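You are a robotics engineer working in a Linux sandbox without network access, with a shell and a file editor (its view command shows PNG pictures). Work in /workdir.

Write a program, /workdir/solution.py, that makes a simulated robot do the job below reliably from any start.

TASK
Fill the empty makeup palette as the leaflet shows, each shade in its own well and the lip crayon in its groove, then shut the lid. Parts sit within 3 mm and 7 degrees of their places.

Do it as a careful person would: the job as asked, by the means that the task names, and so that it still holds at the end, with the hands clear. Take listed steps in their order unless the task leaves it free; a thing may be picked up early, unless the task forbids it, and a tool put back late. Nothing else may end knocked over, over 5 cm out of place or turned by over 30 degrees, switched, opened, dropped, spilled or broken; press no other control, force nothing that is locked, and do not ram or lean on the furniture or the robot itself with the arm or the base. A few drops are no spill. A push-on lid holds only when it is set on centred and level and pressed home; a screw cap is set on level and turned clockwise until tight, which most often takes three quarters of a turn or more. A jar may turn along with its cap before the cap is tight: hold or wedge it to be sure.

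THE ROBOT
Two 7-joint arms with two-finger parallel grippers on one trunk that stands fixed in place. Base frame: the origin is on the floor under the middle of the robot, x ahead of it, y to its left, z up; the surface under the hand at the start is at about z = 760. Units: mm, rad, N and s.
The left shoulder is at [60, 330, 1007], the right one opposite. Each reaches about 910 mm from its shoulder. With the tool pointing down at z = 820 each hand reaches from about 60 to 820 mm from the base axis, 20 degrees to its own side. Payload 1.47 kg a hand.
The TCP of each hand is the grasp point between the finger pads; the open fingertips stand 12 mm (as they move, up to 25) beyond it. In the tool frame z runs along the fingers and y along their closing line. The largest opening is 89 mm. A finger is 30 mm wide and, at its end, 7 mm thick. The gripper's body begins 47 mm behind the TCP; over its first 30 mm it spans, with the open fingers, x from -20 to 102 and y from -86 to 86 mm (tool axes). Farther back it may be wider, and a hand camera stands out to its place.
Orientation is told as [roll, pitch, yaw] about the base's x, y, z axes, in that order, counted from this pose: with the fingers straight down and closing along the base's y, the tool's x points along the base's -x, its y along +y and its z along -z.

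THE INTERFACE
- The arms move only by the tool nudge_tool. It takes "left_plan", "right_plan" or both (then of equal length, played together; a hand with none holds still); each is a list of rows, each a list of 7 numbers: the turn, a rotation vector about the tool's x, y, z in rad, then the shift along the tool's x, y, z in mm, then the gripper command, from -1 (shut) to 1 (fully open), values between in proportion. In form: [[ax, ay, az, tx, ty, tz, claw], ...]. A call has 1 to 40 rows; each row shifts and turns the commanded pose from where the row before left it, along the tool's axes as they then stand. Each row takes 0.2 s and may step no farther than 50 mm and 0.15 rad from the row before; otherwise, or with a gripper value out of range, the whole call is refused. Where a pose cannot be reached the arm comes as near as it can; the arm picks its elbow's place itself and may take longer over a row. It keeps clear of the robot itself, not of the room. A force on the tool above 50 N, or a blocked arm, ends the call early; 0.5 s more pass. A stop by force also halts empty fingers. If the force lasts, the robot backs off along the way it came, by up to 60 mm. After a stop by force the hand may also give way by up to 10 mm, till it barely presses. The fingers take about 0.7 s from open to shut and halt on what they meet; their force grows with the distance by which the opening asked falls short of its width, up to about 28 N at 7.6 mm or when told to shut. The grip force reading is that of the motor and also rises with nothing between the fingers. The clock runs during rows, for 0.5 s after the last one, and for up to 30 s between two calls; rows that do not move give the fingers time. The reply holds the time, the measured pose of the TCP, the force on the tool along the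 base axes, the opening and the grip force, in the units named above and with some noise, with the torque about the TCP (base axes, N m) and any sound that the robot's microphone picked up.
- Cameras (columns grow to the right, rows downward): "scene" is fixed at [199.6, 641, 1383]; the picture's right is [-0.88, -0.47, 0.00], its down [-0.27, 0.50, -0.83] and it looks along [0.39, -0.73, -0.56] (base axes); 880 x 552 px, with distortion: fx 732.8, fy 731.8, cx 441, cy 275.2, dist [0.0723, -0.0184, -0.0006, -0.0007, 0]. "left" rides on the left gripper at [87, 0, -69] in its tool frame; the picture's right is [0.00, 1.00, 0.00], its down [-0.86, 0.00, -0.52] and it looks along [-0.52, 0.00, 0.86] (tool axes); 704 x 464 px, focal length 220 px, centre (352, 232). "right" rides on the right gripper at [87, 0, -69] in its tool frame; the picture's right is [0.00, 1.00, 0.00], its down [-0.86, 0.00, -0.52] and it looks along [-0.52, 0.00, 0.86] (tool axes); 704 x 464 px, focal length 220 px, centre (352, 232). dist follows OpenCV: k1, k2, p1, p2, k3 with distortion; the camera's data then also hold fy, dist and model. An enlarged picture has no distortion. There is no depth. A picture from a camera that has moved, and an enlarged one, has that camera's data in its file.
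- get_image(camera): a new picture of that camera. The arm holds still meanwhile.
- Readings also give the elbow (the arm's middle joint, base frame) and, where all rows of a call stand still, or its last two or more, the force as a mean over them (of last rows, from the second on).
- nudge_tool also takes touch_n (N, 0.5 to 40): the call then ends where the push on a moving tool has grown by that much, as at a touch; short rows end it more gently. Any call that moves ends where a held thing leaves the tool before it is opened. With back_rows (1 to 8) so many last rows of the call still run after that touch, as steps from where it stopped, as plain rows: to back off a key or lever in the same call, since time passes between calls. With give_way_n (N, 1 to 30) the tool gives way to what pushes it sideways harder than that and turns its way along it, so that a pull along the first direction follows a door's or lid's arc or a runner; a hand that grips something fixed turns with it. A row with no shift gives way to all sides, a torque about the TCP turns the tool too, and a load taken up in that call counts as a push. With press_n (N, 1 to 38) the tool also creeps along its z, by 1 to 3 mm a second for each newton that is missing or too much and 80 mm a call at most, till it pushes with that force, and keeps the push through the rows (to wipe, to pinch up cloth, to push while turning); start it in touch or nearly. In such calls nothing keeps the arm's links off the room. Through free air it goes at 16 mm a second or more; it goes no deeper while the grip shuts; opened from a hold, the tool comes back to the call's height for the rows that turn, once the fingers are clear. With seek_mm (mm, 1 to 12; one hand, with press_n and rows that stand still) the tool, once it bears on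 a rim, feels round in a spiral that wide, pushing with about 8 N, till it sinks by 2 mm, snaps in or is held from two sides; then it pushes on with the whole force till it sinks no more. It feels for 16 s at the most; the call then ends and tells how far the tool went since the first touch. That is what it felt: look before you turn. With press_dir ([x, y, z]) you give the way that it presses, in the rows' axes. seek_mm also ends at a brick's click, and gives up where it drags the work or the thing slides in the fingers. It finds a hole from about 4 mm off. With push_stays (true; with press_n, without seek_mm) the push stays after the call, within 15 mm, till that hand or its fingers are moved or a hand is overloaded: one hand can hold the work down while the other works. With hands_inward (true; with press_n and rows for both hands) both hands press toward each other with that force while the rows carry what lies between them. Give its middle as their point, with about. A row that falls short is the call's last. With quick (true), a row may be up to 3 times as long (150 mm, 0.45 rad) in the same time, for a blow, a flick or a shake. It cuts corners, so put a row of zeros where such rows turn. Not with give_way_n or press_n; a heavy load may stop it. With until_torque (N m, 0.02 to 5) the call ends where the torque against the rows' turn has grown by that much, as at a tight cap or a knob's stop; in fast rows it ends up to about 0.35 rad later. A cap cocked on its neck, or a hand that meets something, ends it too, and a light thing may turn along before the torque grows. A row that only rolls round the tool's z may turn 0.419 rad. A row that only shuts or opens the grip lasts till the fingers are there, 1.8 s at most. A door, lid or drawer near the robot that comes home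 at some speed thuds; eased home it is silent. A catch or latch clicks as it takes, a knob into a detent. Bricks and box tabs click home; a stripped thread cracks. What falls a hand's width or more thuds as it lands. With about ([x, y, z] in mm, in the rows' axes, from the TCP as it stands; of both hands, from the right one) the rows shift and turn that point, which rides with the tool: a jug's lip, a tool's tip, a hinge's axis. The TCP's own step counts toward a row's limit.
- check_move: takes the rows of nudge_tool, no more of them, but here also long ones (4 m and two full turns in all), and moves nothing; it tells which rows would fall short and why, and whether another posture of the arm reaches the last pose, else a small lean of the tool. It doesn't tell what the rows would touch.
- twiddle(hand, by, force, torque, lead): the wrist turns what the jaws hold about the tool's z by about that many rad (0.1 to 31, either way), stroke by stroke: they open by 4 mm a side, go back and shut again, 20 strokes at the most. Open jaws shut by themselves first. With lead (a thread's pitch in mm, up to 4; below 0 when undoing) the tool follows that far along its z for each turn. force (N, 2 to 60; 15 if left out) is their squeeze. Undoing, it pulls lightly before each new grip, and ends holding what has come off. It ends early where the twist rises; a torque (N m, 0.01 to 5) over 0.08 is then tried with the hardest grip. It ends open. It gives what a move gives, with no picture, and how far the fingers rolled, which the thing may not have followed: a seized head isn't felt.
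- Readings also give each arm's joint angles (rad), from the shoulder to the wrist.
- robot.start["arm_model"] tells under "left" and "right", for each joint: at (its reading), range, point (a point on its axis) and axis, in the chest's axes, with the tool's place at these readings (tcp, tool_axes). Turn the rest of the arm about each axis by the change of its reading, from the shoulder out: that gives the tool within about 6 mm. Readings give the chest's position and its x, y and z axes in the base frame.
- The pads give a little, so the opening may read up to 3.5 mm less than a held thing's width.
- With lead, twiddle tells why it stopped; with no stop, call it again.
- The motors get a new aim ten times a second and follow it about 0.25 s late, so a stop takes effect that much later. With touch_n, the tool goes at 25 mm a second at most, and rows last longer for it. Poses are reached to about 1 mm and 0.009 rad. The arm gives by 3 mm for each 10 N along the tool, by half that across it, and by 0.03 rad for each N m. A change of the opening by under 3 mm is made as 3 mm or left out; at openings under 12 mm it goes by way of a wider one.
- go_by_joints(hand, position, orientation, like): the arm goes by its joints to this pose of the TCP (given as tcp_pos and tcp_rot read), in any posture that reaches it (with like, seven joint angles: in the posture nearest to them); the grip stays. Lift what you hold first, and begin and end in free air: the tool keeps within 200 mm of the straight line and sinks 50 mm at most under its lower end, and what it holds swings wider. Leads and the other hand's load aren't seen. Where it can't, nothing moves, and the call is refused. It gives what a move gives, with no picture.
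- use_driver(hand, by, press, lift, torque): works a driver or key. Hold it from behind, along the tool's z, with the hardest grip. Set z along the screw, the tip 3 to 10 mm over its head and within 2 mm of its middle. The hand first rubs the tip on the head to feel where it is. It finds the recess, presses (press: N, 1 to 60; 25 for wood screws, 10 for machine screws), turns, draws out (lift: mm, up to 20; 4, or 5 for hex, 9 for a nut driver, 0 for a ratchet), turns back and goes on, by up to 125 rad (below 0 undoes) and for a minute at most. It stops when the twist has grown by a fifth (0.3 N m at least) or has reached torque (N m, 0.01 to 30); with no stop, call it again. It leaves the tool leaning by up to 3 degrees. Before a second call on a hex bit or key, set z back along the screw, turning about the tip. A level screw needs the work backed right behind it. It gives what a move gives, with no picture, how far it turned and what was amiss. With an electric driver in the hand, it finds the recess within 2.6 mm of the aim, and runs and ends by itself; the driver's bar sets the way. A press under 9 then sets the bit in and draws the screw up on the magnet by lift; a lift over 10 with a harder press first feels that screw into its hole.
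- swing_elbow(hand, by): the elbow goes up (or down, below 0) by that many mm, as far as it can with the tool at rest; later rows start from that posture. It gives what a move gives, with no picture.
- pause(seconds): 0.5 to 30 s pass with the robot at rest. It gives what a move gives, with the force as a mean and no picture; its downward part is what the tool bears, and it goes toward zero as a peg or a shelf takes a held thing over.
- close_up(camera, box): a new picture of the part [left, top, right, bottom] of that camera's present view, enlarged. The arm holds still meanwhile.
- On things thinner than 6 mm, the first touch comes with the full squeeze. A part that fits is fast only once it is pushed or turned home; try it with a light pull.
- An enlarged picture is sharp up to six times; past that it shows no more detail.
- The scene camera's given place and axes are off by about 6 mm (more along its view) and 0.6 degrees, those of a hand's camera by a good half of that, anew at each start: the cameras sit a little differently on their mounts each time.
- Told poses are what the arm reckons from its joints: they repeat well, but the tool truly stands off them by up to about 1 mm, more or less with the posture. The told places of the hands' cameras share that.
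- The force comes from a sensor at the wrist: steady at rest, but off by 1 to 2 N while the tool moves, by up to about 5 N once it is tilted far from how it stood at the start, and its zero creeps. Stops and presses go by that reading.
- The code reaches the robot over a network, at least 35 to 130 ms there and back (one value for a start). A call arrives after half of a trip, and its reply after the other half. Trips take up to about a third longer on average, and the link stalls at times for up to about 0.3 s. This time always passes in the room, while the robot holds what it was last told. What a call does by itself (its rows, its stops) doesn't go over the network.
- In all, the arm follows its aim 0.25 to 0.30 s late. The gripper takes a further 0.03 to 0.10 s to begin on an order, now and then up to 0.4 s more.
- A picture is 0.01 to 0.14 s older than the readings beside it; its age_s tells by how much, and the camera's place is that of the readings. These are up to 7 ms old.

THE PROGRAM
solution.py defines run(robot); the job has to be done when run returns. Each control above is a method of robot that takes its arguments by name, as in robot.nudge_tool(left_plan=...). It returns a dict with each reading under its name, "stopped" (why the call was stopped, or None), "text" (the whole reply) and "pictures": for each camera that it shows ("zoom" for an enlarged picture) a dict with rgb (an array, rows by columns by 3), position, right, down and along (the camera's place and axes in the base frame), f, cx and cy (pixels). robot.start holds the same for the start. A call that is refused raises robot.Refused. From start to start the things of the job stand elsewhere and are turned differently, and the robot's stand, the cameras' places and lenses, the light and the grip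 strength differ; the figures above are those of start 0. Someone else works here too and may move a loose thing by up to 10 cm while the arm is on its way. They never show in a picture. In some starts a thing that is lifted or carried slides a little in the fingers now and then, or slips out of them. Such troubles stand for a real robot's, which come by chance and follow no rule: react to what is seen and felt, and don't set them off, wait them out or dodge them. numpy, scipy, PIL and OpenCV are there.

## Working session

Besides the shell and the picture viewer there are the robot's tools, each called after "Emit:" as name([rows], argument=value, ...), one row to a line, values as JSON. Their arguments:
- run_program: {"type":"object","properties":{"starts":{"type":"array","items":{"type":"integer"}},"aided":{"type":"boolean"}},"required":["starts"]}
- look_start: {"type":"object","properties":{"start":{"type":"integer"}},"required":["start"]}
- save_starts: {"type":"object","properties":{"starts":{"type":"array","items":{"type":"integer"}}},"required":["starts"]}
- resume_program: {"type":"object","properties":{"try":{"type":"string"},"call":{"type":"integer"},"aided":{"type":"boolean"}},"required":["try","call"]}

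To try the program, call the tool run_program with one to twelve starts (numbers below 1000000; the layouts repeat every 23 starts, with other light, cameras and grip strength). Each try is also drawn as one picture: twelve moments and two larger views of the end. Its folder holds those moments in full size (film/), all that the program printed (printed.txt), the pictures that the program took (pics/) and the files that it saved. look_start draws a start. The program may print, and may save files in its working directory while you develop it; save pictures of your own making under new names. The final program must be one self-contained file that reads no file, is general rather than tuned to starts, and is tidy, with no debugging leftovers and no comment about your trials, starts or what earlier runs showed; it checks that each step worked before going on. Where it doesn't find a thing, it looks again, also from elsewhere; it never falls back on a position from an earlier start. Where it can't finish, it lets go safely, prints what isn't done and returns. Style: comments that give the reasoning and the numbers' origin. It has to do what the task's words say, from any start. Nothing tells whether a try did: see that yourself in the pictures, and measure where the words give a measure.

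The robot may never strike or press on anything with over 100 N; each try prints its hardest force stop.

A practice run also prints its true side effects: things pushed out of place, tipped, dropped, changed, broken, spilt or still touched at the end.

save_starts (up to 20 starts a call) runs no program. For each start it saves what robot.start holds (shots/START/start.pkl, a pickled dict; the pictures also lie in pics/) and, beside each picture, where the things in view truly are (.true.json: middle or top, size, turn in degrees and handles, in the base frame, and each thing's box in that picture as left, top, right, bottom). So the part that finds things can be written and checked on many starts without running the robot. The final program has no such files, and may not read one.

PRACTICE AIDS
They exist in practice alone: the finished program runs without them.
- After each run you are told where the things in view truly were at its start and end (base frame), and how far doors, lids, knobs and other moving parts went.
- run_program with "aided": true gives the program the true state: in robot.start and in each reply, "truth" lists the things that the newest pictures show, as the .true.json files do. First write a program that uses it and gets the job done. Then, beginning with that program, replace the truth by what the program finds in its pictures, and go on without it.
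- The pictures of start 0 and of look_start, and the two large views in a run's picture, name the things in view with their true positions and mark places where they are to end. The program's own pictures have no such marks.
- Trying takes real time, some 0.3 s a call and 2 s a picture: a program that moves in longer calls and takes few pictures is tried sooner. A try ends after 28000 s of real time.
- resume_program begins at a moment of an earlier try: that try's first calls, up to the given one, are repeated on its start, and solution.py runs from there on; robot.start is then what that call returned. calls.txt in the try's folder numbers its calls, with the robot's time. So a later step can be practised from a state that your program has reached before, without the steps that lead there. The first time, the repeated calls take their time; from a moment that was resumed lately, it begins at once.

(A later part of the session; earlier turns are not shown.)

Emit:
run_program(starts=[0])

```text
start 0: the program crashed; ended at 23 s after 13 calls; force stops 0; side effects: none; picture: runs/011_start0/film.png
truly, at the start (base frame, mm): refill case middle [637.0, -20.0, 773.0], turned -90.0 degrees; eyeshadow refill middle [731.0, -293.0, 773.0], turned -73.0 degrees; eyeshadow refill middle [468.0, 165.0, 773.0], turned 78.0 degrees; eyeshadow refill middle [528.0, -147.0, 773.0], turned 82.0 degrees; eyeshadow refill middle [474.0, 98.0, 773.0], turned 76.0 degrees; eyeshadow refill middle [538.0, 15.0, 773.0], turned -64.0 degrees; eyeshadow refill middle [570.0, 242.0, 773.0], turned 41.0 degrees; eyeshadow refill middle [668.0, 156.0, 773.0], turned -16.0 degrees; eyeshadow refill middle [721.0, -218.0, 773.0], turned -157.0 degrees; blush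 refill middle [664.0, 268.0, 769.0], turned -123.0 degrees; blush refill middle [458.0, -115.0, 771.0], turned -6.0 degrees; lip crayon middle [534.0, -250.0, 773.0], turned -24.0 degrees; project board middle [602.0, -20.0, 765.0], turned -90.0 degrees; refill case lid middle [746.0, -20.0, 833.0], turned to 120.0 degrees (shut 0.0, open 120.0)
truly, at the end (base frame, mm): refill case middle [637.0, -20.0, 773.0], turned -90.0 degrees; eyeshadow refill middle [731.0, -293.0, 773.0], turned -73.0 degrees; eyeshadow refill middle [468.0, 165.0, 773.0], turned 78.0 degrees; eyeshadow refill middle [528.0, -147.0, 773.0], turned 82.0 degrees; eyeshadow refill middle [474.0, 98.0, 773.0], turned 76.0 degrees; eyeshadow refill middle [538.0, 15.0, 773.0], turned -64.0 degrees; eyeshadow refill middle [570.0, 242.0, 773.0], turned 41.0 degrees; eyeshadow refill middle [668.0, 156.0, 773.0], turned -16.0 degrees; eyeshadow refill middle [721.0, -218.0, 773.0], turned -157.0 degrees; blush refill middle [664.0, 268.0, 769.0], turned -123.0 degrees; blush refill middle [458.0, -115.0, 771.0], turned -6.0 degrees; lip crayon middle [534.0, -250.0, 773.0], turned -24.0 degrees; refill case lid middle [746.0, -20.0, 833.0], turned to 120.0 degrees (shut 0.0, open 120.0); project board middle [602.0, -20.0, 765.0], turned -90.0 degrees; palette leaflet middle [850.0, 55.0, 893.0], turned -90.0 degrees; bangle middle [643.0, 413.0, 765.0], turned -77.0 degrees
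truly, parts that move: refill case lid turns from 0 (shut) to 120 (open) degrees: 120 at the start, 120 to 120 on the way, 120 at the end; mirror light knob turns from 0 (shut) to 120 (open) degrees: 0 at the start, 0 to 0 on the way, 0 at the end
Traceback (most recent call last):
  File "solution.py", line 1392, in run
    Job(robot).run()
    ~~~~~~~~~~~~~~^^
  File "solution.py", line 1374, in run
    self.calibrate_cameras()
    ~~~~~~~~~~~~~~~~~~~~~~^^
  File "solution.py", line 1124, in calibrate_cameras
    view = self.overlook(self.case[:3, 3], 2.0, (offset[0], offset[1] * side), z, yaw, hands=[hand])
  File "solution.py", line 1097, in overlook
    self.go(arm, poses_of(stance)[0])
    ~~~~~~~^^^^^^^^^^^^^^^^^^^^^^^^^^
  File "solution.py", line 1080, in go
    self.follow(arm, stance_of(arm.hand, pose), part, held)
    ~~~~~~~~~~~^^^^^^^^^^^^^^^^^^^^^^^^^^^^^^^^^^^^^^^^^^^^
  File "solution.py", line 1073, in follow
    arm.travel(route, 45 if part is None else 30)
    ~~~~~~~~~~^^^^^^^^^^^^^^^^^^^^^^^^^^^^^^^^^^^
  File "solution.py", line 995, in travel
    stopped = self.move(goal, step)
  File "solution.py", line 985, in move
    return self.play(between(self.aim, goal, step, 0.0035 * step)[1:], **options)
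           ~~~~~~~~~^^^^^^^^^^^^^^^^^^^^^^^^^^^^^^^^^^^^^^^^^^^^^^^^^^^^^^^^^^^^^
  File "solution.py", line 976, in play
    self.reply = self.robot.nudge_tool(**{self.hand + "_plan": rows}, **options)
                 ~~~~~~~~~~~~~~~~~~~~~^^^^^^^^^^^^^^^^^^^^^^^^^^^^^^^^^^^^^^^^^^
Refused: row 1 steps farther than a row can; nothing moved
```

```bash
cd /workdir; ls; cat build.sh; cat src/a_head.py src/b_fit.py
```

```text
base_exp.py
build.sh
cal.pkl
colours.pkl
core.py
dev.py
geofit.py
mont.py
pics
runs
shots
show.py
solution.py
src
start0
t1.py
t_case.py
t_col.py
t_cr.py
t_leaf.py
t_leaf0.py
t_line.py
t_pan.py
t_plan.py
t_search.py
truth.py
v
#!/bin/sh
cat src/[a-z]_*.py > core.py
cp core.py solution.py
"""Fill the makeup palette as its leaflet shows, then shut the lid.

The hand cameras do all the seeing. Each thing is found by fitting its known outline to a picture;
the palette doubles as the target that calibrates the cameras' mounts. A part is measured again in
the fingers, in the same picture as its well, so that the errors of arm and camera cancel where the
fit is tight. Every move is first checked against a box model of the hand and the room.

Units are mm, rad and N. A pose is a 4 x 4 matrix, in the base frame unless said otherwise.
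"""
import collections
import functools
import itertools

import cv2
import numpy as np
from scipy.optimize import least_squares, linear_sum_assignment
from scipy.sparse.csgraph import dijkstra
from scipy.spatial.transform import Rotation

# ---------------------------------------------------------------------------------------------
# The things, as measured in enlarged pictures
# ---------------------------------------------------------------------------------------------

TABLE = 760.0               # given with the task
BOARD = TABLE + 6           # the palette and most parts lie on a 6 mm board
DECK = BOARD + 14           # the palette's dark top

# The palette's frame: origin in the middle of the deck, x toward the hinge, z up.
CASE_HALF = (64.0, 116.0)
WELL_DEPTH = 6.0
PLAY = 0.6                  # between a part and each wall of its well
HINGE_X = 66.0
LID_LENGTH = 130.0          # from the hinge to the front edge
LID_THICKNESS = 12.0
TAB_LENGTH = 12.0           # the tab stands out from the middle of the front edge
TAB_HALF = 18.0
LID_OPEN = np.radians(120)  # against its stop

# Half sizes of the parts. A part's frame has its origin in the middle and z up; the crayon lies along y.
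HALF = {"square": (15.0, 15.0, 7.0), "round": (18.0, 18.0, 7.0), "crayon": (7.0, 47.5, 7.0)}
FILLET = 1.1                # radius of the parts' rounded edges
LINE = {"square": 12.6, "round": 15.8}      # from a pan's axis to the silver line on its top
LINE_Z = 7.25               # that line is a wire which stands a little proud
BAND = 4.0                  # half the width of the gold band round the crayon's middle

# Kind and middle of each well, grouped in the leaflet's steps: hinge row, front row, blushes, crayon.
COLUMNS = (88.0, 46.0, 4.0, -38.0)
WELLS = ([("square", 35.0, y) for y in COLUMNS] + [("square", -11.0, y) for y in COLUMNS]
         + [("round", 35.0, -85.0), ("round", -11.0, -85.0), ("crayon", -46.0, 25.0)])
STEPS = ((0, 1, 2, 3), (4, 5, 6, 7), (8, 9), (10,))

# The leaflet leans back on its stand. Its frame is that of its drawing "from above", laid like the palette's.
LEAFLET_LEAN = np.radians(31)
DRAWING_SCALE = 0.393
DRAWING_Z = TABLE + 62
LEAFLET_BOX = ((-75, -62, -25), (240, 366, 0))


# ---------------------------------------------------------------------------------------------
# Poses
# ---------------------------------------------------------------------------------------------

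EX, EY, EZ = np.eye(3)


def frame(position=(0, 0, 0), axes=np.eye(3)):
    pose = np.eye(4)
    pose[:3, :3], pose[:3, 3] = axes, position
    return pose


def turn(vector):
    """The rotation matrix of a rotation vector."""
    return cv2.Rodrigues(np.asarray(vector, float))[0]


def turn_vector(axes):
    return Rotation.from_matrix(axes).as_rotvec()


def level(x, y, z, yaw=0.0):
    return frame((x, y, z), turn(yaw * EZ))


def inverse(pose):
    return frame(-pose[:3, 3] @ pose[:3, :3], pose[:3, :3].T)


def apply(pose, points):
    return np.asarray(points, float) @ pose[:3, :3].T + pose[:3, 3]


def shifted(pose, by):
    return frame(pose[:3, 3] + by, pose[:3, :3])


def unit(vectors):
    return vectors / np.maximum(np.linalg.norm(vectors, axis=-1, keepdims=True), 1e-9)


def wrap(angle, period=2 * np.pi):
    return (angle + period / 2) % period - period / 2


def yaw_of(pose):
    return np.arctan2(pose[1, 0], pose[0, 0])


def tilt_of(pose):
    return np.arccos(np.clip(pose[2, 2], -1, 1))


def gap(a, b):
    """The level distance between two poses."""
    return np.linalg.norm(a[:2, 3] - b[:2, 3])


def seat_of(case, well):
    """The pose of a part that sits in this well."""
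    kind, x, y = WELLS[well]
    return case @ frame((x, y, HALF[kind][2] - WELL_DEPTH))


# ---------------------------------------------------------------------------------------------
# Pictures, and fitting outlines to them
# ---------------------------------------------------------------------------------------------

class View:
    """A hand camera's picture. `mount` is the camera's true pose in the frame of its told one."""

    def __init__(self, picture, mount):
        axes = np.column_stack([picture[name] for name in ("right", "down", "along")])
        self.told = frame(picture["position"], Rotation.from_matrix(axes).as_matrix())
        self.pose = self.told @ mount
        self.f = picture["f"]
        self.centre = np.array([picture["cx"], picture["cy"]]) - 0.5
        self.rgb = np.asarray(picture["rgb"], np.float32)
        # In logarithms an edge is about as strong in the shade as in the sun; the 25 grey levels
        # keep the grain of dark places down.
        self.log = cv2.GaussianBlur(np.log(self.rgb + 25), (0, 0), 0.7)

    @property
    def eye(self):
        return self.pose[:3, 3]

    def project(self, points):
        local = (points - self.eye) @ self.pose[:3, :3]
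        return local[..., :2] / np.maximum(local[..., 2:], 1.0) * self.f + self.centre

    def scale(self, points):
        """Pixels per mm at these points."""
        return self.f / np.maximum((points - self.eye) @ self.pose[:3, 2], 1.0)

    def on_plane(self, pixels, plane):
        """Where these pixels' rays meet the xy plane of a pose, in that pose's x and y."""
        camera = inverse(plane) @ self.pose
        rays = np.c_[(pixels - self.centre) / self.f, np.ones(len(pixels))] @ camera[:3, :3].T
        return camera[:2, 3] - rays[:, :2] * camera[2, 3] / rays[:, 2:]

    def flattened(self, plane, half, step):
        """The picture as it lies on the xy plane of a pose: rows go with x, columns with y."""
        x, y = (np.arange(-h, h + step / 2, step) for h in half)
        points = apply(plane, np.stack([*np.meshgrid(x, y, indexing="ij"), np.zeros((len(x), len(y)))], -1))
        blur = 0.4 * step * self.scale(plane[:3, 3])
        image = cv2.GaussianBlur(self.log, (0, 0), min(blur, 4.0)) if blur > 0.7 else self.log
        return sample(image, self.project(points)), points


def sample(image, pixels):
    """The image at a 2-D array of pixel places; NaN outside it."""
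    return cv2.remap(image, pixels.astype(np.float32), None, cv2.INTER_LINEAR,
                     borderMode=cv2.BORDER_CONSTANT, borderValue=(np.nan,) * 3)


# What an outline's point looks like: a step of any colour, a step from dark to light, or a thin line.
STEP, RISE, THIN_LINE = range(3)
FAINTEST = np.array([0.05, 0.07, 0.035])    # of each, in log colour: about three times the grain


def strength(look, before, at, after):
    """How much three colours in a row look like a STEP, RISE or THIN_LINE."""
    step = np.linalg.norm(after - before, axis=-1)
    if look == STEP:
        return step
    if look == RISE:
        return (after - before).mean(-1)
    return np.linalg.norm(at - (before + after) / 2, axis=-1) - step / 2


def ring(kind, half, count, share=0.8):
    """Points round a circle or a rectangle (sparing its corners) at z = 0, with their outward normals."""
    if kind == "round":
        angles = np.arange(count) * 2 * np.pi / count
        out = np.c_[np.cos(angles), np.sin(angles), np.zeros(count)]
        return out * half[0], out
    points, out = [], []
    for axis, side in itertools.product((0, 1), (-1, 1)):
        normal, along = np.eye(3)[axis] * side, np.eye(3)[1 - axis]
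        for t in np.linspace(-share, share, max(4, round(count / 2 * half[1 - axis] / (half[0] + half[1])))):
            points.append(normal * half[axis] + along * t * half[1 - axis])
            out.append(normal)
    return np.array(points), np.array(out)


def silhouette(points, tangents, face_a, face_b, eye):
    """Of points on a rounded edge between two faces, those that bound the body as seen from `eye`."""
    sight = eye - points
    across = unit(np.cross(tangents, sight))
    across *= np.sign((across * (face_a + face_b)).sum(1))[:, None]
    seen = ((sight * face_a).sum(1) > 0) != ((sight * face_b).sum(1) > 0)
    return (points + FILLET * across)[seen], tangents[seen], across[seen], STEP


# An outline is a function of the eye's place in the thing's frame. It gives groups of
# (points, tangents, directions across the edge, look).

def pan_outline(kind):
    half = np.array(HALF[kind]) - FILLET
    line, line_out = ring(kind, (LINE[kind],) * 2, 64, 0.85)
    rim, out = ring(kind, half, 48)
    along, up = np.cross(EZ, out), np.tile(EZ, (len(rim), 1))

    def outline(eye):
        return [(line + LINE_Z * EZ, np.cross(EZ, line_out), line_out, THIN_LINE),
                silhouette(rim + half[2] * EZ, along, out, up, eye),
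                silhouette(rim - half[2] * EZ, along, out, -up, eye)]
    return outline


def crayon_outline(eye):
    radius, half_length, _ = HALF["crayon"]
    toward = unit(eye * (1, 0, 1))
    sideways = np.cross(EY, toward)
    grazing = radius / np.linalg.norm(eye * (1, 0, 1))
    spine = np.outer(np.linspace(-0.92, 0.92, 32) * half_length, EY)
    groups = []
    for side in (-1, 1):
        out = np.tile(grazing * toward + side * np.sqrt(1 - grazing ** 2) * sideways, (len(spine), 1))
        groups.append((spine + radius * out, np.tile(EY, (len(spine), 1)), out, STEP))
        angles = np.arange(40) * np.pi / 20
        angles = angles[np.abs(np.sin(angles)) < 0.8]
        out = np.outer(np.cos(angles), toward) + np.outer(np.sin(angles), sideways)
        rim = out * (radius - FILLET) + side * (half_length - FILLET) * EY
        endways = np.tile(side * EY, (len(rim), 1))
        groups.append(silhouette(rim, np.cross(EY, out), out, endways, eye))
        near = out @ toward > 0
        groups.append((out[near] * radius + side * BAND * EY, np.cross(EY, out[near]), endways[near], STEP))
    return groups


def case_outline(filled=()):
    """The rims of the empty wells' light floors, and the deck's free edges."""
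    rims = [(ring(kind, np.add(HALF[kind], PLAY), 96 if kind == "crayon" else 40, 0.75), (x, y, 0))
            for well, (kind, x, y) in enumerate(WELLS) if well not in filled]
    points = np.vstack([rim + middle for (rim, _), middle in rims] or [np.empty((0, 3))])
    inward = -np.vstack([out for (_, out), _ in rims] or [np.empty((0, 3))])
    edge, out = ring("square", np.subtract(CASE_HALF, 0.3), 120, 0.95)   # inside the thin copper shell
    edge, out = edge[out[:, 0] < 0.5], out[out[:, 0] < 0.5]

    def outline(eye):
        # Where a well's dark wall faces the eye, the light floor begins at the wall's foot.
        walled = ((eye - points) * inward).sum(1) > 0
        return [(points - np.outer(walled, (WELL_DEPTH - 0.5) * EZ), np.cross(EZ, inward), inward, RISE),
                (edge, np.cross(EZ, out), out, RISE)]
    return outline


OUTLINES = {"square": pan_outline("square"), "round": pan_outline("round"), "crayon": crayon_outline}


class Matches:
    """Where the points of an outline show in a picture, searched up to `reach` mm across the edge."""

    def __init__(self, view, outline, pose, reach, hiding=()):
        groups = outline(apply(inverse(pose), view.eye))
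        seen = in_sight(apply(pose, np.vstack([group[0] for group in groups])), view.eye, hiding)
        self.points, tangents, across = (np.vstack([group[i] for group in groups])[seen] for i in range(3))
        self.look = np.concatenate([np.full(len(group[0]), group[3]) for group in groups])[seen]
        self.view = view
        world = apply(pose, self.points)
        pixels, self.scale = view.project(world), view.scale(world)
        along = unit(view.project(apply(pose, self.points + tangents)) - pixels)
        self.normals = along[:, ::-1] * (1, -1)
        outward = view.project(apply(pose, self.points + across)) - pixels
        self.normals *= np.where((outward * self.normals).sum(1) < 0, -1, 1)[:, None]

        shares = np.linspace(-1, 1, 41)
        offsets = np.outer(np.maximum(reach * self.scale, 2.0), shares)
        # Neighbours are compared just outside the 0.8 mm line, or across an edge's blur.
        span = np.where(self.look == THIN_LINE, np.maximum(0.8 * self.scale, 2.0), 1.3)[:, None]

        def colours(at):
            places = pixels[:, None] + at[..., None] * self.normals[:, None]
            return np.mean([sample(view.log, places + t * along[:, None]) for t in (-1.5, 0, 1.5)], axis=0)

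        profile = colours(offsets - span), colours(offsets), colours(offsets + span)
        response = np.choose(self.look[:, None], [strength(look, *profile) for look in range(3)])
        self.in_view = ~np.isnan(response).any(1)
        response = np.nan_to_num(response)
        peak = np.zeros_like(response, bool)
        peak[:, 1:-1] = (response[:, 1:-1] >= response[:, :-2]) & (response[:, 1:-1] > response[:, 2:])
        peak &= response > FAINTEST[self.look][:, None]
        # A near peak wins over a far one unless that is much stronger.
        best = (peak * np.sqrt(np.abs(response)) * (1 - 0.5 * shares ** 2)).argmax(1)
        self.found = peak.any(1) & self.in_view
        self.pixels = pixels + offsets[np.arange(len(best)), best][:, None] * self.normals

    def errors(self, pose):
        """How far each point lies from its match, in mm."""
        off = self.view.project(apply(pose, self.points)) - self.pixels
        return (off * self.normals).sum(1) / self.scale

    def hits(self, pose):
        """Which points lie on their matches."""
        return self.found & (np.abs(self.errors(pose)) < np.maximum(0.4, 0.9 / self.scale))

    def share(self, pose, look):
        return self.hits(pose)[self.look == look].mean()


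def moved(pose, change):
    """The pose after a shift and a turn, both in its own axes."""
    return pose @ frame(change[:3], turn(change[3:]))


def solve(errors, pose, prior, spread, noise):
    """Robust Gauss-Newton on a pose. `spread` is how far each of its six numbers may be from `prior`."""
    probes = np.diag([1e-2] * 3 + [1e-4] * 3)
    for _ in range(4):
        error = errors(pose)
        slope = np.column_stack([(errors(moved(pose, probe)) - error) / probe.sum() for probe in probes])
        # Neighbouring points share their errors, so each counts as no better than 0.5 mm.
        weight = 1 / (1 + (error / noise) ** 2) / max(noise, 0.5) ** 2
        off = inverse(prior) @ pose
        off = np.r_[off[:3, 3], cv2.Rodrigues(off[:3, :3].copy())[0].ravel()]
        firmness = 1 / np.square(spread)
        pose = moved(pose, -np.linalg.solve(slope.T * weight @ slope + np.diag(firmness),
                                            slope.T @ (weight * error) + firmness * off))
    return pose


def fit(view, outline, pose, spread, reaches, prior=None, hiding=()):
    """Fit an outline to a picture with ever narrower searches. Gives the pose and the last matches."""
    prior = pose if prior is None else prior
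    for reach in reaches:
        matches = Matches(view, outline, pose, reach, hiding)
        pose = solve(lambda p: matches.errors(p)[matches.found], pose, prior, spread, reach / 4)
    return pose, matches
```

```bash
cd /workdir; cat src/c_find.py src/d_leaflet.py
```

```text
# ---------------------------------------------------------------------------------------------
# Finding the palette
# ---------------------------------------------------------------------------------------------

LYING = (20, 20, 0.02, 1e-4, 1e-4, 0.3)     # spread of a pose that can only slide and turn on the board


def best_match(image, draw, angles):
    """Correlate an image with draw(angle) = (template, mask). Gives (score, row, column, angle)."""
    best = (-1.0, 0, 0, 0.0)
    for angle in angles:
        template, mask = draw(angle)
        template = (template - template[mask].mean()) * mask
        mask = mask.astype(np.float32)
        total, power, product = (cv2.filter2D(a, -1, b, borderType=cv2.BORDER_CONSTANT)
                                 for a, b in ((image, mask), (image ** 2, mask), (image, template)))
        # The floor under the variance keeps blank places from scoring.
        variance = np.maximum(power - total ** 2 / mask.sum(), 0) + 0.03 ** 2 * mask.sum()
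        score = product / np.sqrt(variance * (template ** 2).sum())
        row, column = np.unravel_index(score.argmax(), score.shape)
        best = max(best, (float(score[row, column]), row, column, angle))
    return best


def turned_grid(radius, step, angle):
    """A square grid of places, as x and y in a frame that is turned by this angle."""
    axis = np.arange(-round(radius / step), round(radius / step) + 1) * step
    x, y = np.meshgrid(axis, axis, indexing="ij")
    return x * np.cos(angle) + y * np.sin(angle), y * np.cos(angle) - x * np.sin(angle)


def inside_well(well, x, y, margin):
    kind, at_x, at_y = WELLS[well]
    if kind == "round":
        return np.hypot(x - at_x, y - at_y) < HALF[kind][0] + margin
    return (np.abs(x - at_x) < HALF[kind][0] + margin) & (np.abs(y - at_y) < HALF[kind][1] + margin)


def search_case(view, filled=(), angles=np.radians(np.arange(0, 360, 4))):
    """The palette's rough pose: the place that best looks like a dark deck with light wells."""
    step = 3.0
    flat, points = view.flattened(frame((620, 0, DECK - 2)), (330, 420), step)
    grey = flat.mean(-1)
    grey = np.where(np.isnan(grey), np.nanmedian(grey), grey)
    grey = np.clip(grey - cv2.GaussianBlur(grey, (0, 0), 25 / step), -0.4, 0.4)

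    def draw(angle):
        x, y = turned_grid(140, step, angle)
        mask = (np.abs(x + 4) < CASE_HALF[0] + 4) & (np.abs(y) < CASE_HALF[1] + 8)
        light = (x < -CASE_HALF[0]) | (np.abs(y) > CASE_HALF[1])
        for well in range(len(WELLS)):
            light |= inside_well(well, x, y, 0)
            if well in filled:
                mask &= ~inside_well(well, x, y, 3)
        return light.astype(np.float32), mask

    _, row, column, angle = best_match(grey, draw, angles)
    return level(*points[row, column, :2], DECK, angle)


def fit_case(view, rough, filled=(), spread=LYING, reaches=(10, 7, 4, 2, 1.2, 0.8), hiding=()):
    """The palette's pose from a rough one, or None where too little of its outline is there."""
    pose, matches = fit(view, case_outline(filled), rough, spread, reaches, hiding=hiding)
    hits = matches.hits(pose)
    lengthwise = np.abs(unit(view.project(apply(pose, matches.points + EX)) - matches.pixels)
                        * matches.normals).sum(1) > 0.7
    enough = min((hits & lengthwise).sum(), (hits & ~lengthwise).sum()) >= 8
    return pose if enough and hits.sum() > 0.45 * matches.in_view.sum() else None


def calibrate(sightings, case):
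    """The palette's pose and each camera's mount, from pictures with the hands placed and turned differently.

    `sightings` maps each hand to its pairs of (told camera pose, palette's pose in that camera's frame).
    The deck is known to be level and at DECK.
    """
    hands = list(sightings)
    corners = np.array([(x, y, 0) for x in (-45, 45) for y in (-90, 90)])
    spread = np.tile([2.5] * 3 + [0.004] * 3, len(hands))   # the mounts' stated scatter, for each axis

    def unpack(numbers):
        mounts = {hand: moved(np.eye(4), numbers[3 + 6 * i:9 + 6 * i]) for i, hand in enumerate(hands)}
        return case @ level(numbers[0], numbers[1], 0, numbers[2]), mounts

    def errors(numbers):    # in mm, which is about how truly the arm knows its pose
        pose, mounts = unpack(numbers)
        return np.concatenate([(apply(told @ mounts[hand] @ seen, corners) - apply(pose, corners)).ravel()
                               for hand in hands for told, seen in sightings[hand]] + [numbers[3:] / spread])

    best = least_squares(errors, np.zeros(3 + 6 * len(hands)), loss="soft_l1", x_scale="jac")
    return unpack(best.x)


# ---------------------------------------------------------------------------------------------
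# Finding the parts
# ---------------------------------------------------------------------------------------------

class Part:
    """A pan or the crayon where it was last seen."""

    def __init__(self, kind, pose, colour, quality):
        self.kind, self.pose, self.colour, self.quality = kind, pose, colour, quality


ANYHOW = (20, 20, 8, 0.3, 0.3, 2.0)     # spread of a loose part's pose: it may lean on the board's edge


def trace_line(view, top):
    """Pixels of the first thin line met on rays from the middle of `top`, with their angles and radii."""
    angles = np.arange(72) * np.pi / 36
    radii = np.arange(3.0, 26.0, 0.2)
    out = np.c_[np.cos(angles), np.sin(angles), np.zeros(len(angles))]
    pixels = view.project(apply(top, out[:, None] * radii[:, None]))
    colours = sample(view.log, pixels)
    span = int(np.ceil(max(1.0, 2.2 / view.scale(top[:3, 3])) / 0.2))
    response = np.nan_to_num(strength(THIN_LINE, colours[:, :-2 * span], colours[:, span:-span], colours[:, 2 * span:]))
    response = cv2.GaussianBlur(response, (5, 1), 0)
    floor = np.maximum(FAINTEST[THIN_LINE], 0.25 * response.max(1, keepdims=True))
    peak = (response > floor) & (response >= cv2.dilate(response, np.ones((1, 7), np.uint8)))
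    rays = np.flatnonzero(peak.any(1))
    first = peak.argmax(1)[rays] + span
    return pixels[rays, first], angles[rays], radii[first]


def fit_pan(view, rough, kinds=("square", "round"), spread=ANYHOW):
    """The pan whose top covers the middle of the top of `rough`, as a Part, or None."""
    to_top = frame(LINE_Z * EZ)
    pixels, _, _ = trace_line(view, rough @ to_top)
    if len(pixels) < 30:
        return None
    # Tracing again from the line's own middle spreads the points evenly round it.
    middle = np.percentile(view.on_plane(pixels, rough @ to_top), (12, 88), axis=0).mean(0)
    centred = rough @ frame((*middle, 0))
    pixels, angles, radii = trace_line(view, centred @ to_top)
    if len(pixels) < 30:
        return None
    bulge = np.clip(radii - np.median(radii), -3, 3) @ np.exp(4j * angles)
    best = None
    for kind in kinds:
        def errors(pose):
            at = view.on_plane(pixels, pose @ to_top)
            return (np.abs(at).max(1) if kind == "square" else np.linalg.norm(at, axis=1)) - LINE[kind]

        # A square's corners are where the traced line bulges.
        yaw = wrap(np.angle(bulge) / 4 + np.pi / 4, np.pi / 2) if kind == "square" and spread[5] > 0.5 else 0
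        prior, pose = rough @ level(0, 0, 0, yaw), centred @ level(0, 0, 0, yaw)
        free = (*spread[:5], spread[5] if kind == "square" else 1e-3)
        for noise in (1.5, 0.5):
            pose = solve(errors, pose, prior, free, noise)
        if (np.abs(errors(pose)) < 0.7).sum() < 30:
            continue
        pose, matches = fit(view, OUTLINES[kind], pose, free, (1.2, 0.8, 0.6), prior)
        line, edge = matches.share(pose, THIN_LINE), matches.share(pose, STEP)
        if line > 0.6 and edge > 0.3 and (best is None or 2 * line + edge > best.quality):
            patch = np.stack(np.meshgrid(*[np.linspace(-9, 9, 10)] * 2, [0]), -1)[:, :, 0]
            colour = np.nanmedian(sample(view.rgb, view.project(apply(pose @ to_top, patch))), axis=(0, 1))
            best = Part(kind, pose, colour, 2 * line + edge)
    return best


def search_pans(view, middle, half):
    """All pans whose middles lie in a rectangle of the table."""
    step = 0.5
    flat, points = view.flattened(frame((*middle, BOARD + 13)), np.add(half, 24), step)
    outside = np.isnan(flat).any(-1)
    smooth = cv2.GaussianBlur(np.nan_to_num(flat), (0, 0), 1.0)
    slope = np.sqrt(sum((cv2.Sobel(smooth, -1, *order) ** 2).sum(-1) for order in ((1, 0), (0, 1))))
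    edges = (slope > 4 * np.median(slope[~outside])) if not outside.all() else outside
    count, labels, stats, _ = cv2.connectedComponentsWithStats(edges.astype(np.uint8))
    edges = (stats[:, cv2.CC_STAT_AREA] > 25)[labels] & edges | outside
    # A pan's top is a plain patch with room for a circle of 8 to 19 mm radius.
    room = cv2.distanceTransform((~edges).astype(np.uint8), cv2.DIST_L2, 5) * step
    peaks = (room >= cv2.dilate(room, np.ones((25, 25), np.uint8))) & (room > 7) & (room < 19)
    pans, tried = [], []
    for place in points[peaks][np.argsort(-room[peaks])]:
        if (np.abs(place[:2] - middle) > half).any() or any(np.linalg.norm(place - p) < 8 for p in tried):
            continue
        tried.append(place)
        pan = fit_pan(view, frame(place - HALF["square"][2] * EZ))
        if pan and pan.quality > 2.5 and all(gap(pan.pose, other.pose) > 15 for other in pans):
            pans.append(pan)
    return pans


def redness(log):
    """High for pure reds, and about zero for wood, copper and orange."""
    return log[..., 0] - log[..., 1] - np.maximum(log[..., 1] - log[..., 2], 0)


def fit_crayon(view, rough, spread=(10, 20, 4, 0.1, 1e-3, 0.3)):
    """The crayon as a Part, or None."""
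    pose, matches = fit(view, crayon_outline, rough, spread, (5, 3, 2, 1.2, 0.8, 0.6))
    hits = matches.hits(pose)
    along = np.abs(matches.points[:, 1])
    band, end = np.isclose(along, BAND), along > HALF["crayon"][1] - 2
    # A highlight may run along the crayon, so the reddest of several lines counts.
    body = np.stack(np.meshgrid(np.linspace(-40, 40, 17), (-4, 0, 4), 0), -1)[:, :, 0, (1, 0, 2)]
    red = np.nan_to_num(redness(sample(view.log, view.project(apply(pose, body))))).max(0) > 0.35
    if min(hits[~band & ~end].mean(), hits[band].mean(), red.mean()) < 0.55 or hits[end].sum() < 6:
        return None
    return Part("crayon", pose, None, 3 * hits.mean())


def rough_crayon(view, middle, half):
    """The pose of a red bar with no red round it near a rectangle of the table, or None."""
    step = 1.5
    flat, points = view.flattened(frame((*middle, BOARD + 7)), np.add(half, 60), step)
    red = np.clip(np.nan_to_num(redness(flat)) - 0.25, 0, 0.4).astype(np.float32)
    radius, half_length, _ = HALF["crayon"]

    def draw(angle):
        x, y = turned_grid(60, step, angle)
        bar = (np.abs(x) < radius) & (np.abs(y) < half_length)
        return bar.astype(np.float32), (np.abs(x) < radius + 9) & (np.abs(y) < half_length + 9)

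    score, row, column, angle = best_match(red, draw, np.radians(np.arange(0, 180, 3)))
    return level(*points[row, column], angle) if score > 0.65 else None


def fit_part(view, kind, rough, spread=ANYHOW):
    """The part of this kind near a rough pose, or None."""
    if kind == "crayon":    # a roll about its own axis can't be seen
        return fit_crayon(view, rough, (*spread[:4], 1e-3, min(spread[5], 0.3)))
    return fit_pan(view, rough, (kind,), spread)


def bare_board(view, case):
    """Places round the palette, and how far each is from anything but plain board."""
    step = 2.0
    flat, points = view.flattened(frame((case[0, 3] - 80, case[1, 3], BOARD)), (150, 290), step)
    # Shadows change the brightness but hardly the tint; pegs, parts and the board's rim make sharp steps.
    tint = np.exp(flat) - 24
    tint /= tint.mean(-1, keepdims=True)
    from_case = Solid(case, (-64, -116, -14), (64, 116, 0)).distances(points.reshape(-1, 3)).reshape(points.shape[:2])
    board = np.nanmedian(tint[(from_case > 15) & (from_case < 40)], axis=0)
    sharp = np.linalg.norm(flat - cv2.GaussianBlur(flat, (0, 0), 2.0), axis=-1)
    plain = (np.linalg.norm(tint - board, axis=-1) < 0.22) & (sharp < 0.1) & (from_case > 0)
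    plain[[0, -1]] = plain[:, [0, -1]] = False
    return points, cv2.distanceTransform(plain.astype(np.uint8), cv2.DIST_L2, 5) * step


# ---------------------------------------------------------------------------------------------
# Reading the leaflet
# ---------------------------------------------------------------------------------------------

def drawing_outline(_eye):
    edge, out = ring("square", np.multiply(CASE_HALF, DRAWING_SCALE), 72, 0.9)
    return [(edge, np.cross(EZ, out), out, RISE)]


def search_drawing(view, case):
    """The rough pose of the drawing "from above": an upright dark deck with coloured wells, on light paper."""
    step = 1.0

    def draw(angle):
        x, y = np.divide(turned_grid(56, step, angle), DRAWING_SCALE)
        wells = np.any([inside_well(well, x, y, -1) for well in range(len(WELLS))], axis=0)
        paper = (np.abs(x) > CASE_HALF[0]) | (np.abs(y) > CASE_HALF[1])
        return (paper + 0.6 * wells).astype(np.float32), (np.abs(x) < CASE_HALF[0] + 22) & (np.abs(y) < CASE_HALF[1] + 6)

    found = []
    for behind in range(100, 220, 20):
        plane = frame((case[0, 3] + behind, case[1, 3], DRAWING_Z), turn((LEAFLET_LEAN - np.pi / 2) * EY))
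        flat, points = view.flattened(plane, (90, 260), step)
        bright = flat.max(-1)
        bright = np.where(np.isnan(bright), np.nanmedian(bright), bright)
        score, row, column, angle = best_match(bright, draw, np.radians((-4, 0, 4)))
        found.append((score, behind, frame(points[row, column], plane[:3, :3] @ turn(angle * EZ))))
    return max(found)[2]


def read_drawing(view, rough):
    """The leaflet's pose and the colour of each pan's well, or None where the drawing isn't seen whole."""
    pose, matches = fit(view, drawing_outline, rough, (20, 20, 30, 0.1, 0.03, 0.1), (4, 3, 2, 1, 0.6))
    if matches.share(pose, RISE) < 0.7:
        return None
    patch = np.stack(np.meshgrid(*[np.linspace(-8, 8, 7)] * 2, [0]), -1)[:, :, 0]

    def seen(x, y):
        return sample(view.rgb, view.project(apply(pose, (patch + (x, y, 0)) * DRAWING_SCALE))).reshape(-1, 3)

    wells = np.array([seen(x, y) for _, x, y in WELLS[:10]])
    # A well is of one colour unless the lid's frame crosses it.
    if not np.log(wells + 25).std(1).max() < 0.1:
        return None
    # The bare paper above and below the drawing tells the colour of the light.
    paper = np.nanmedian(np.vstack([seen(x, y) for x in (-95, 95) for y in (-80, -40, 40, 80)]), axis=0)
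    return pose, np.median(wells, axis=1) / paper


def shade(colour):
    """A colour as a point in the plane. Hue counts most: sunlight changes brightness and bleaches."""
    red, green, blue = np.asarray(colour, float) / max(colour)
    point = np.array([red - (green + blue) / 2, (green - blue) * np.sqrt(0.75)])
    return point / (np.linalg.norm(point) + 0.15)
```

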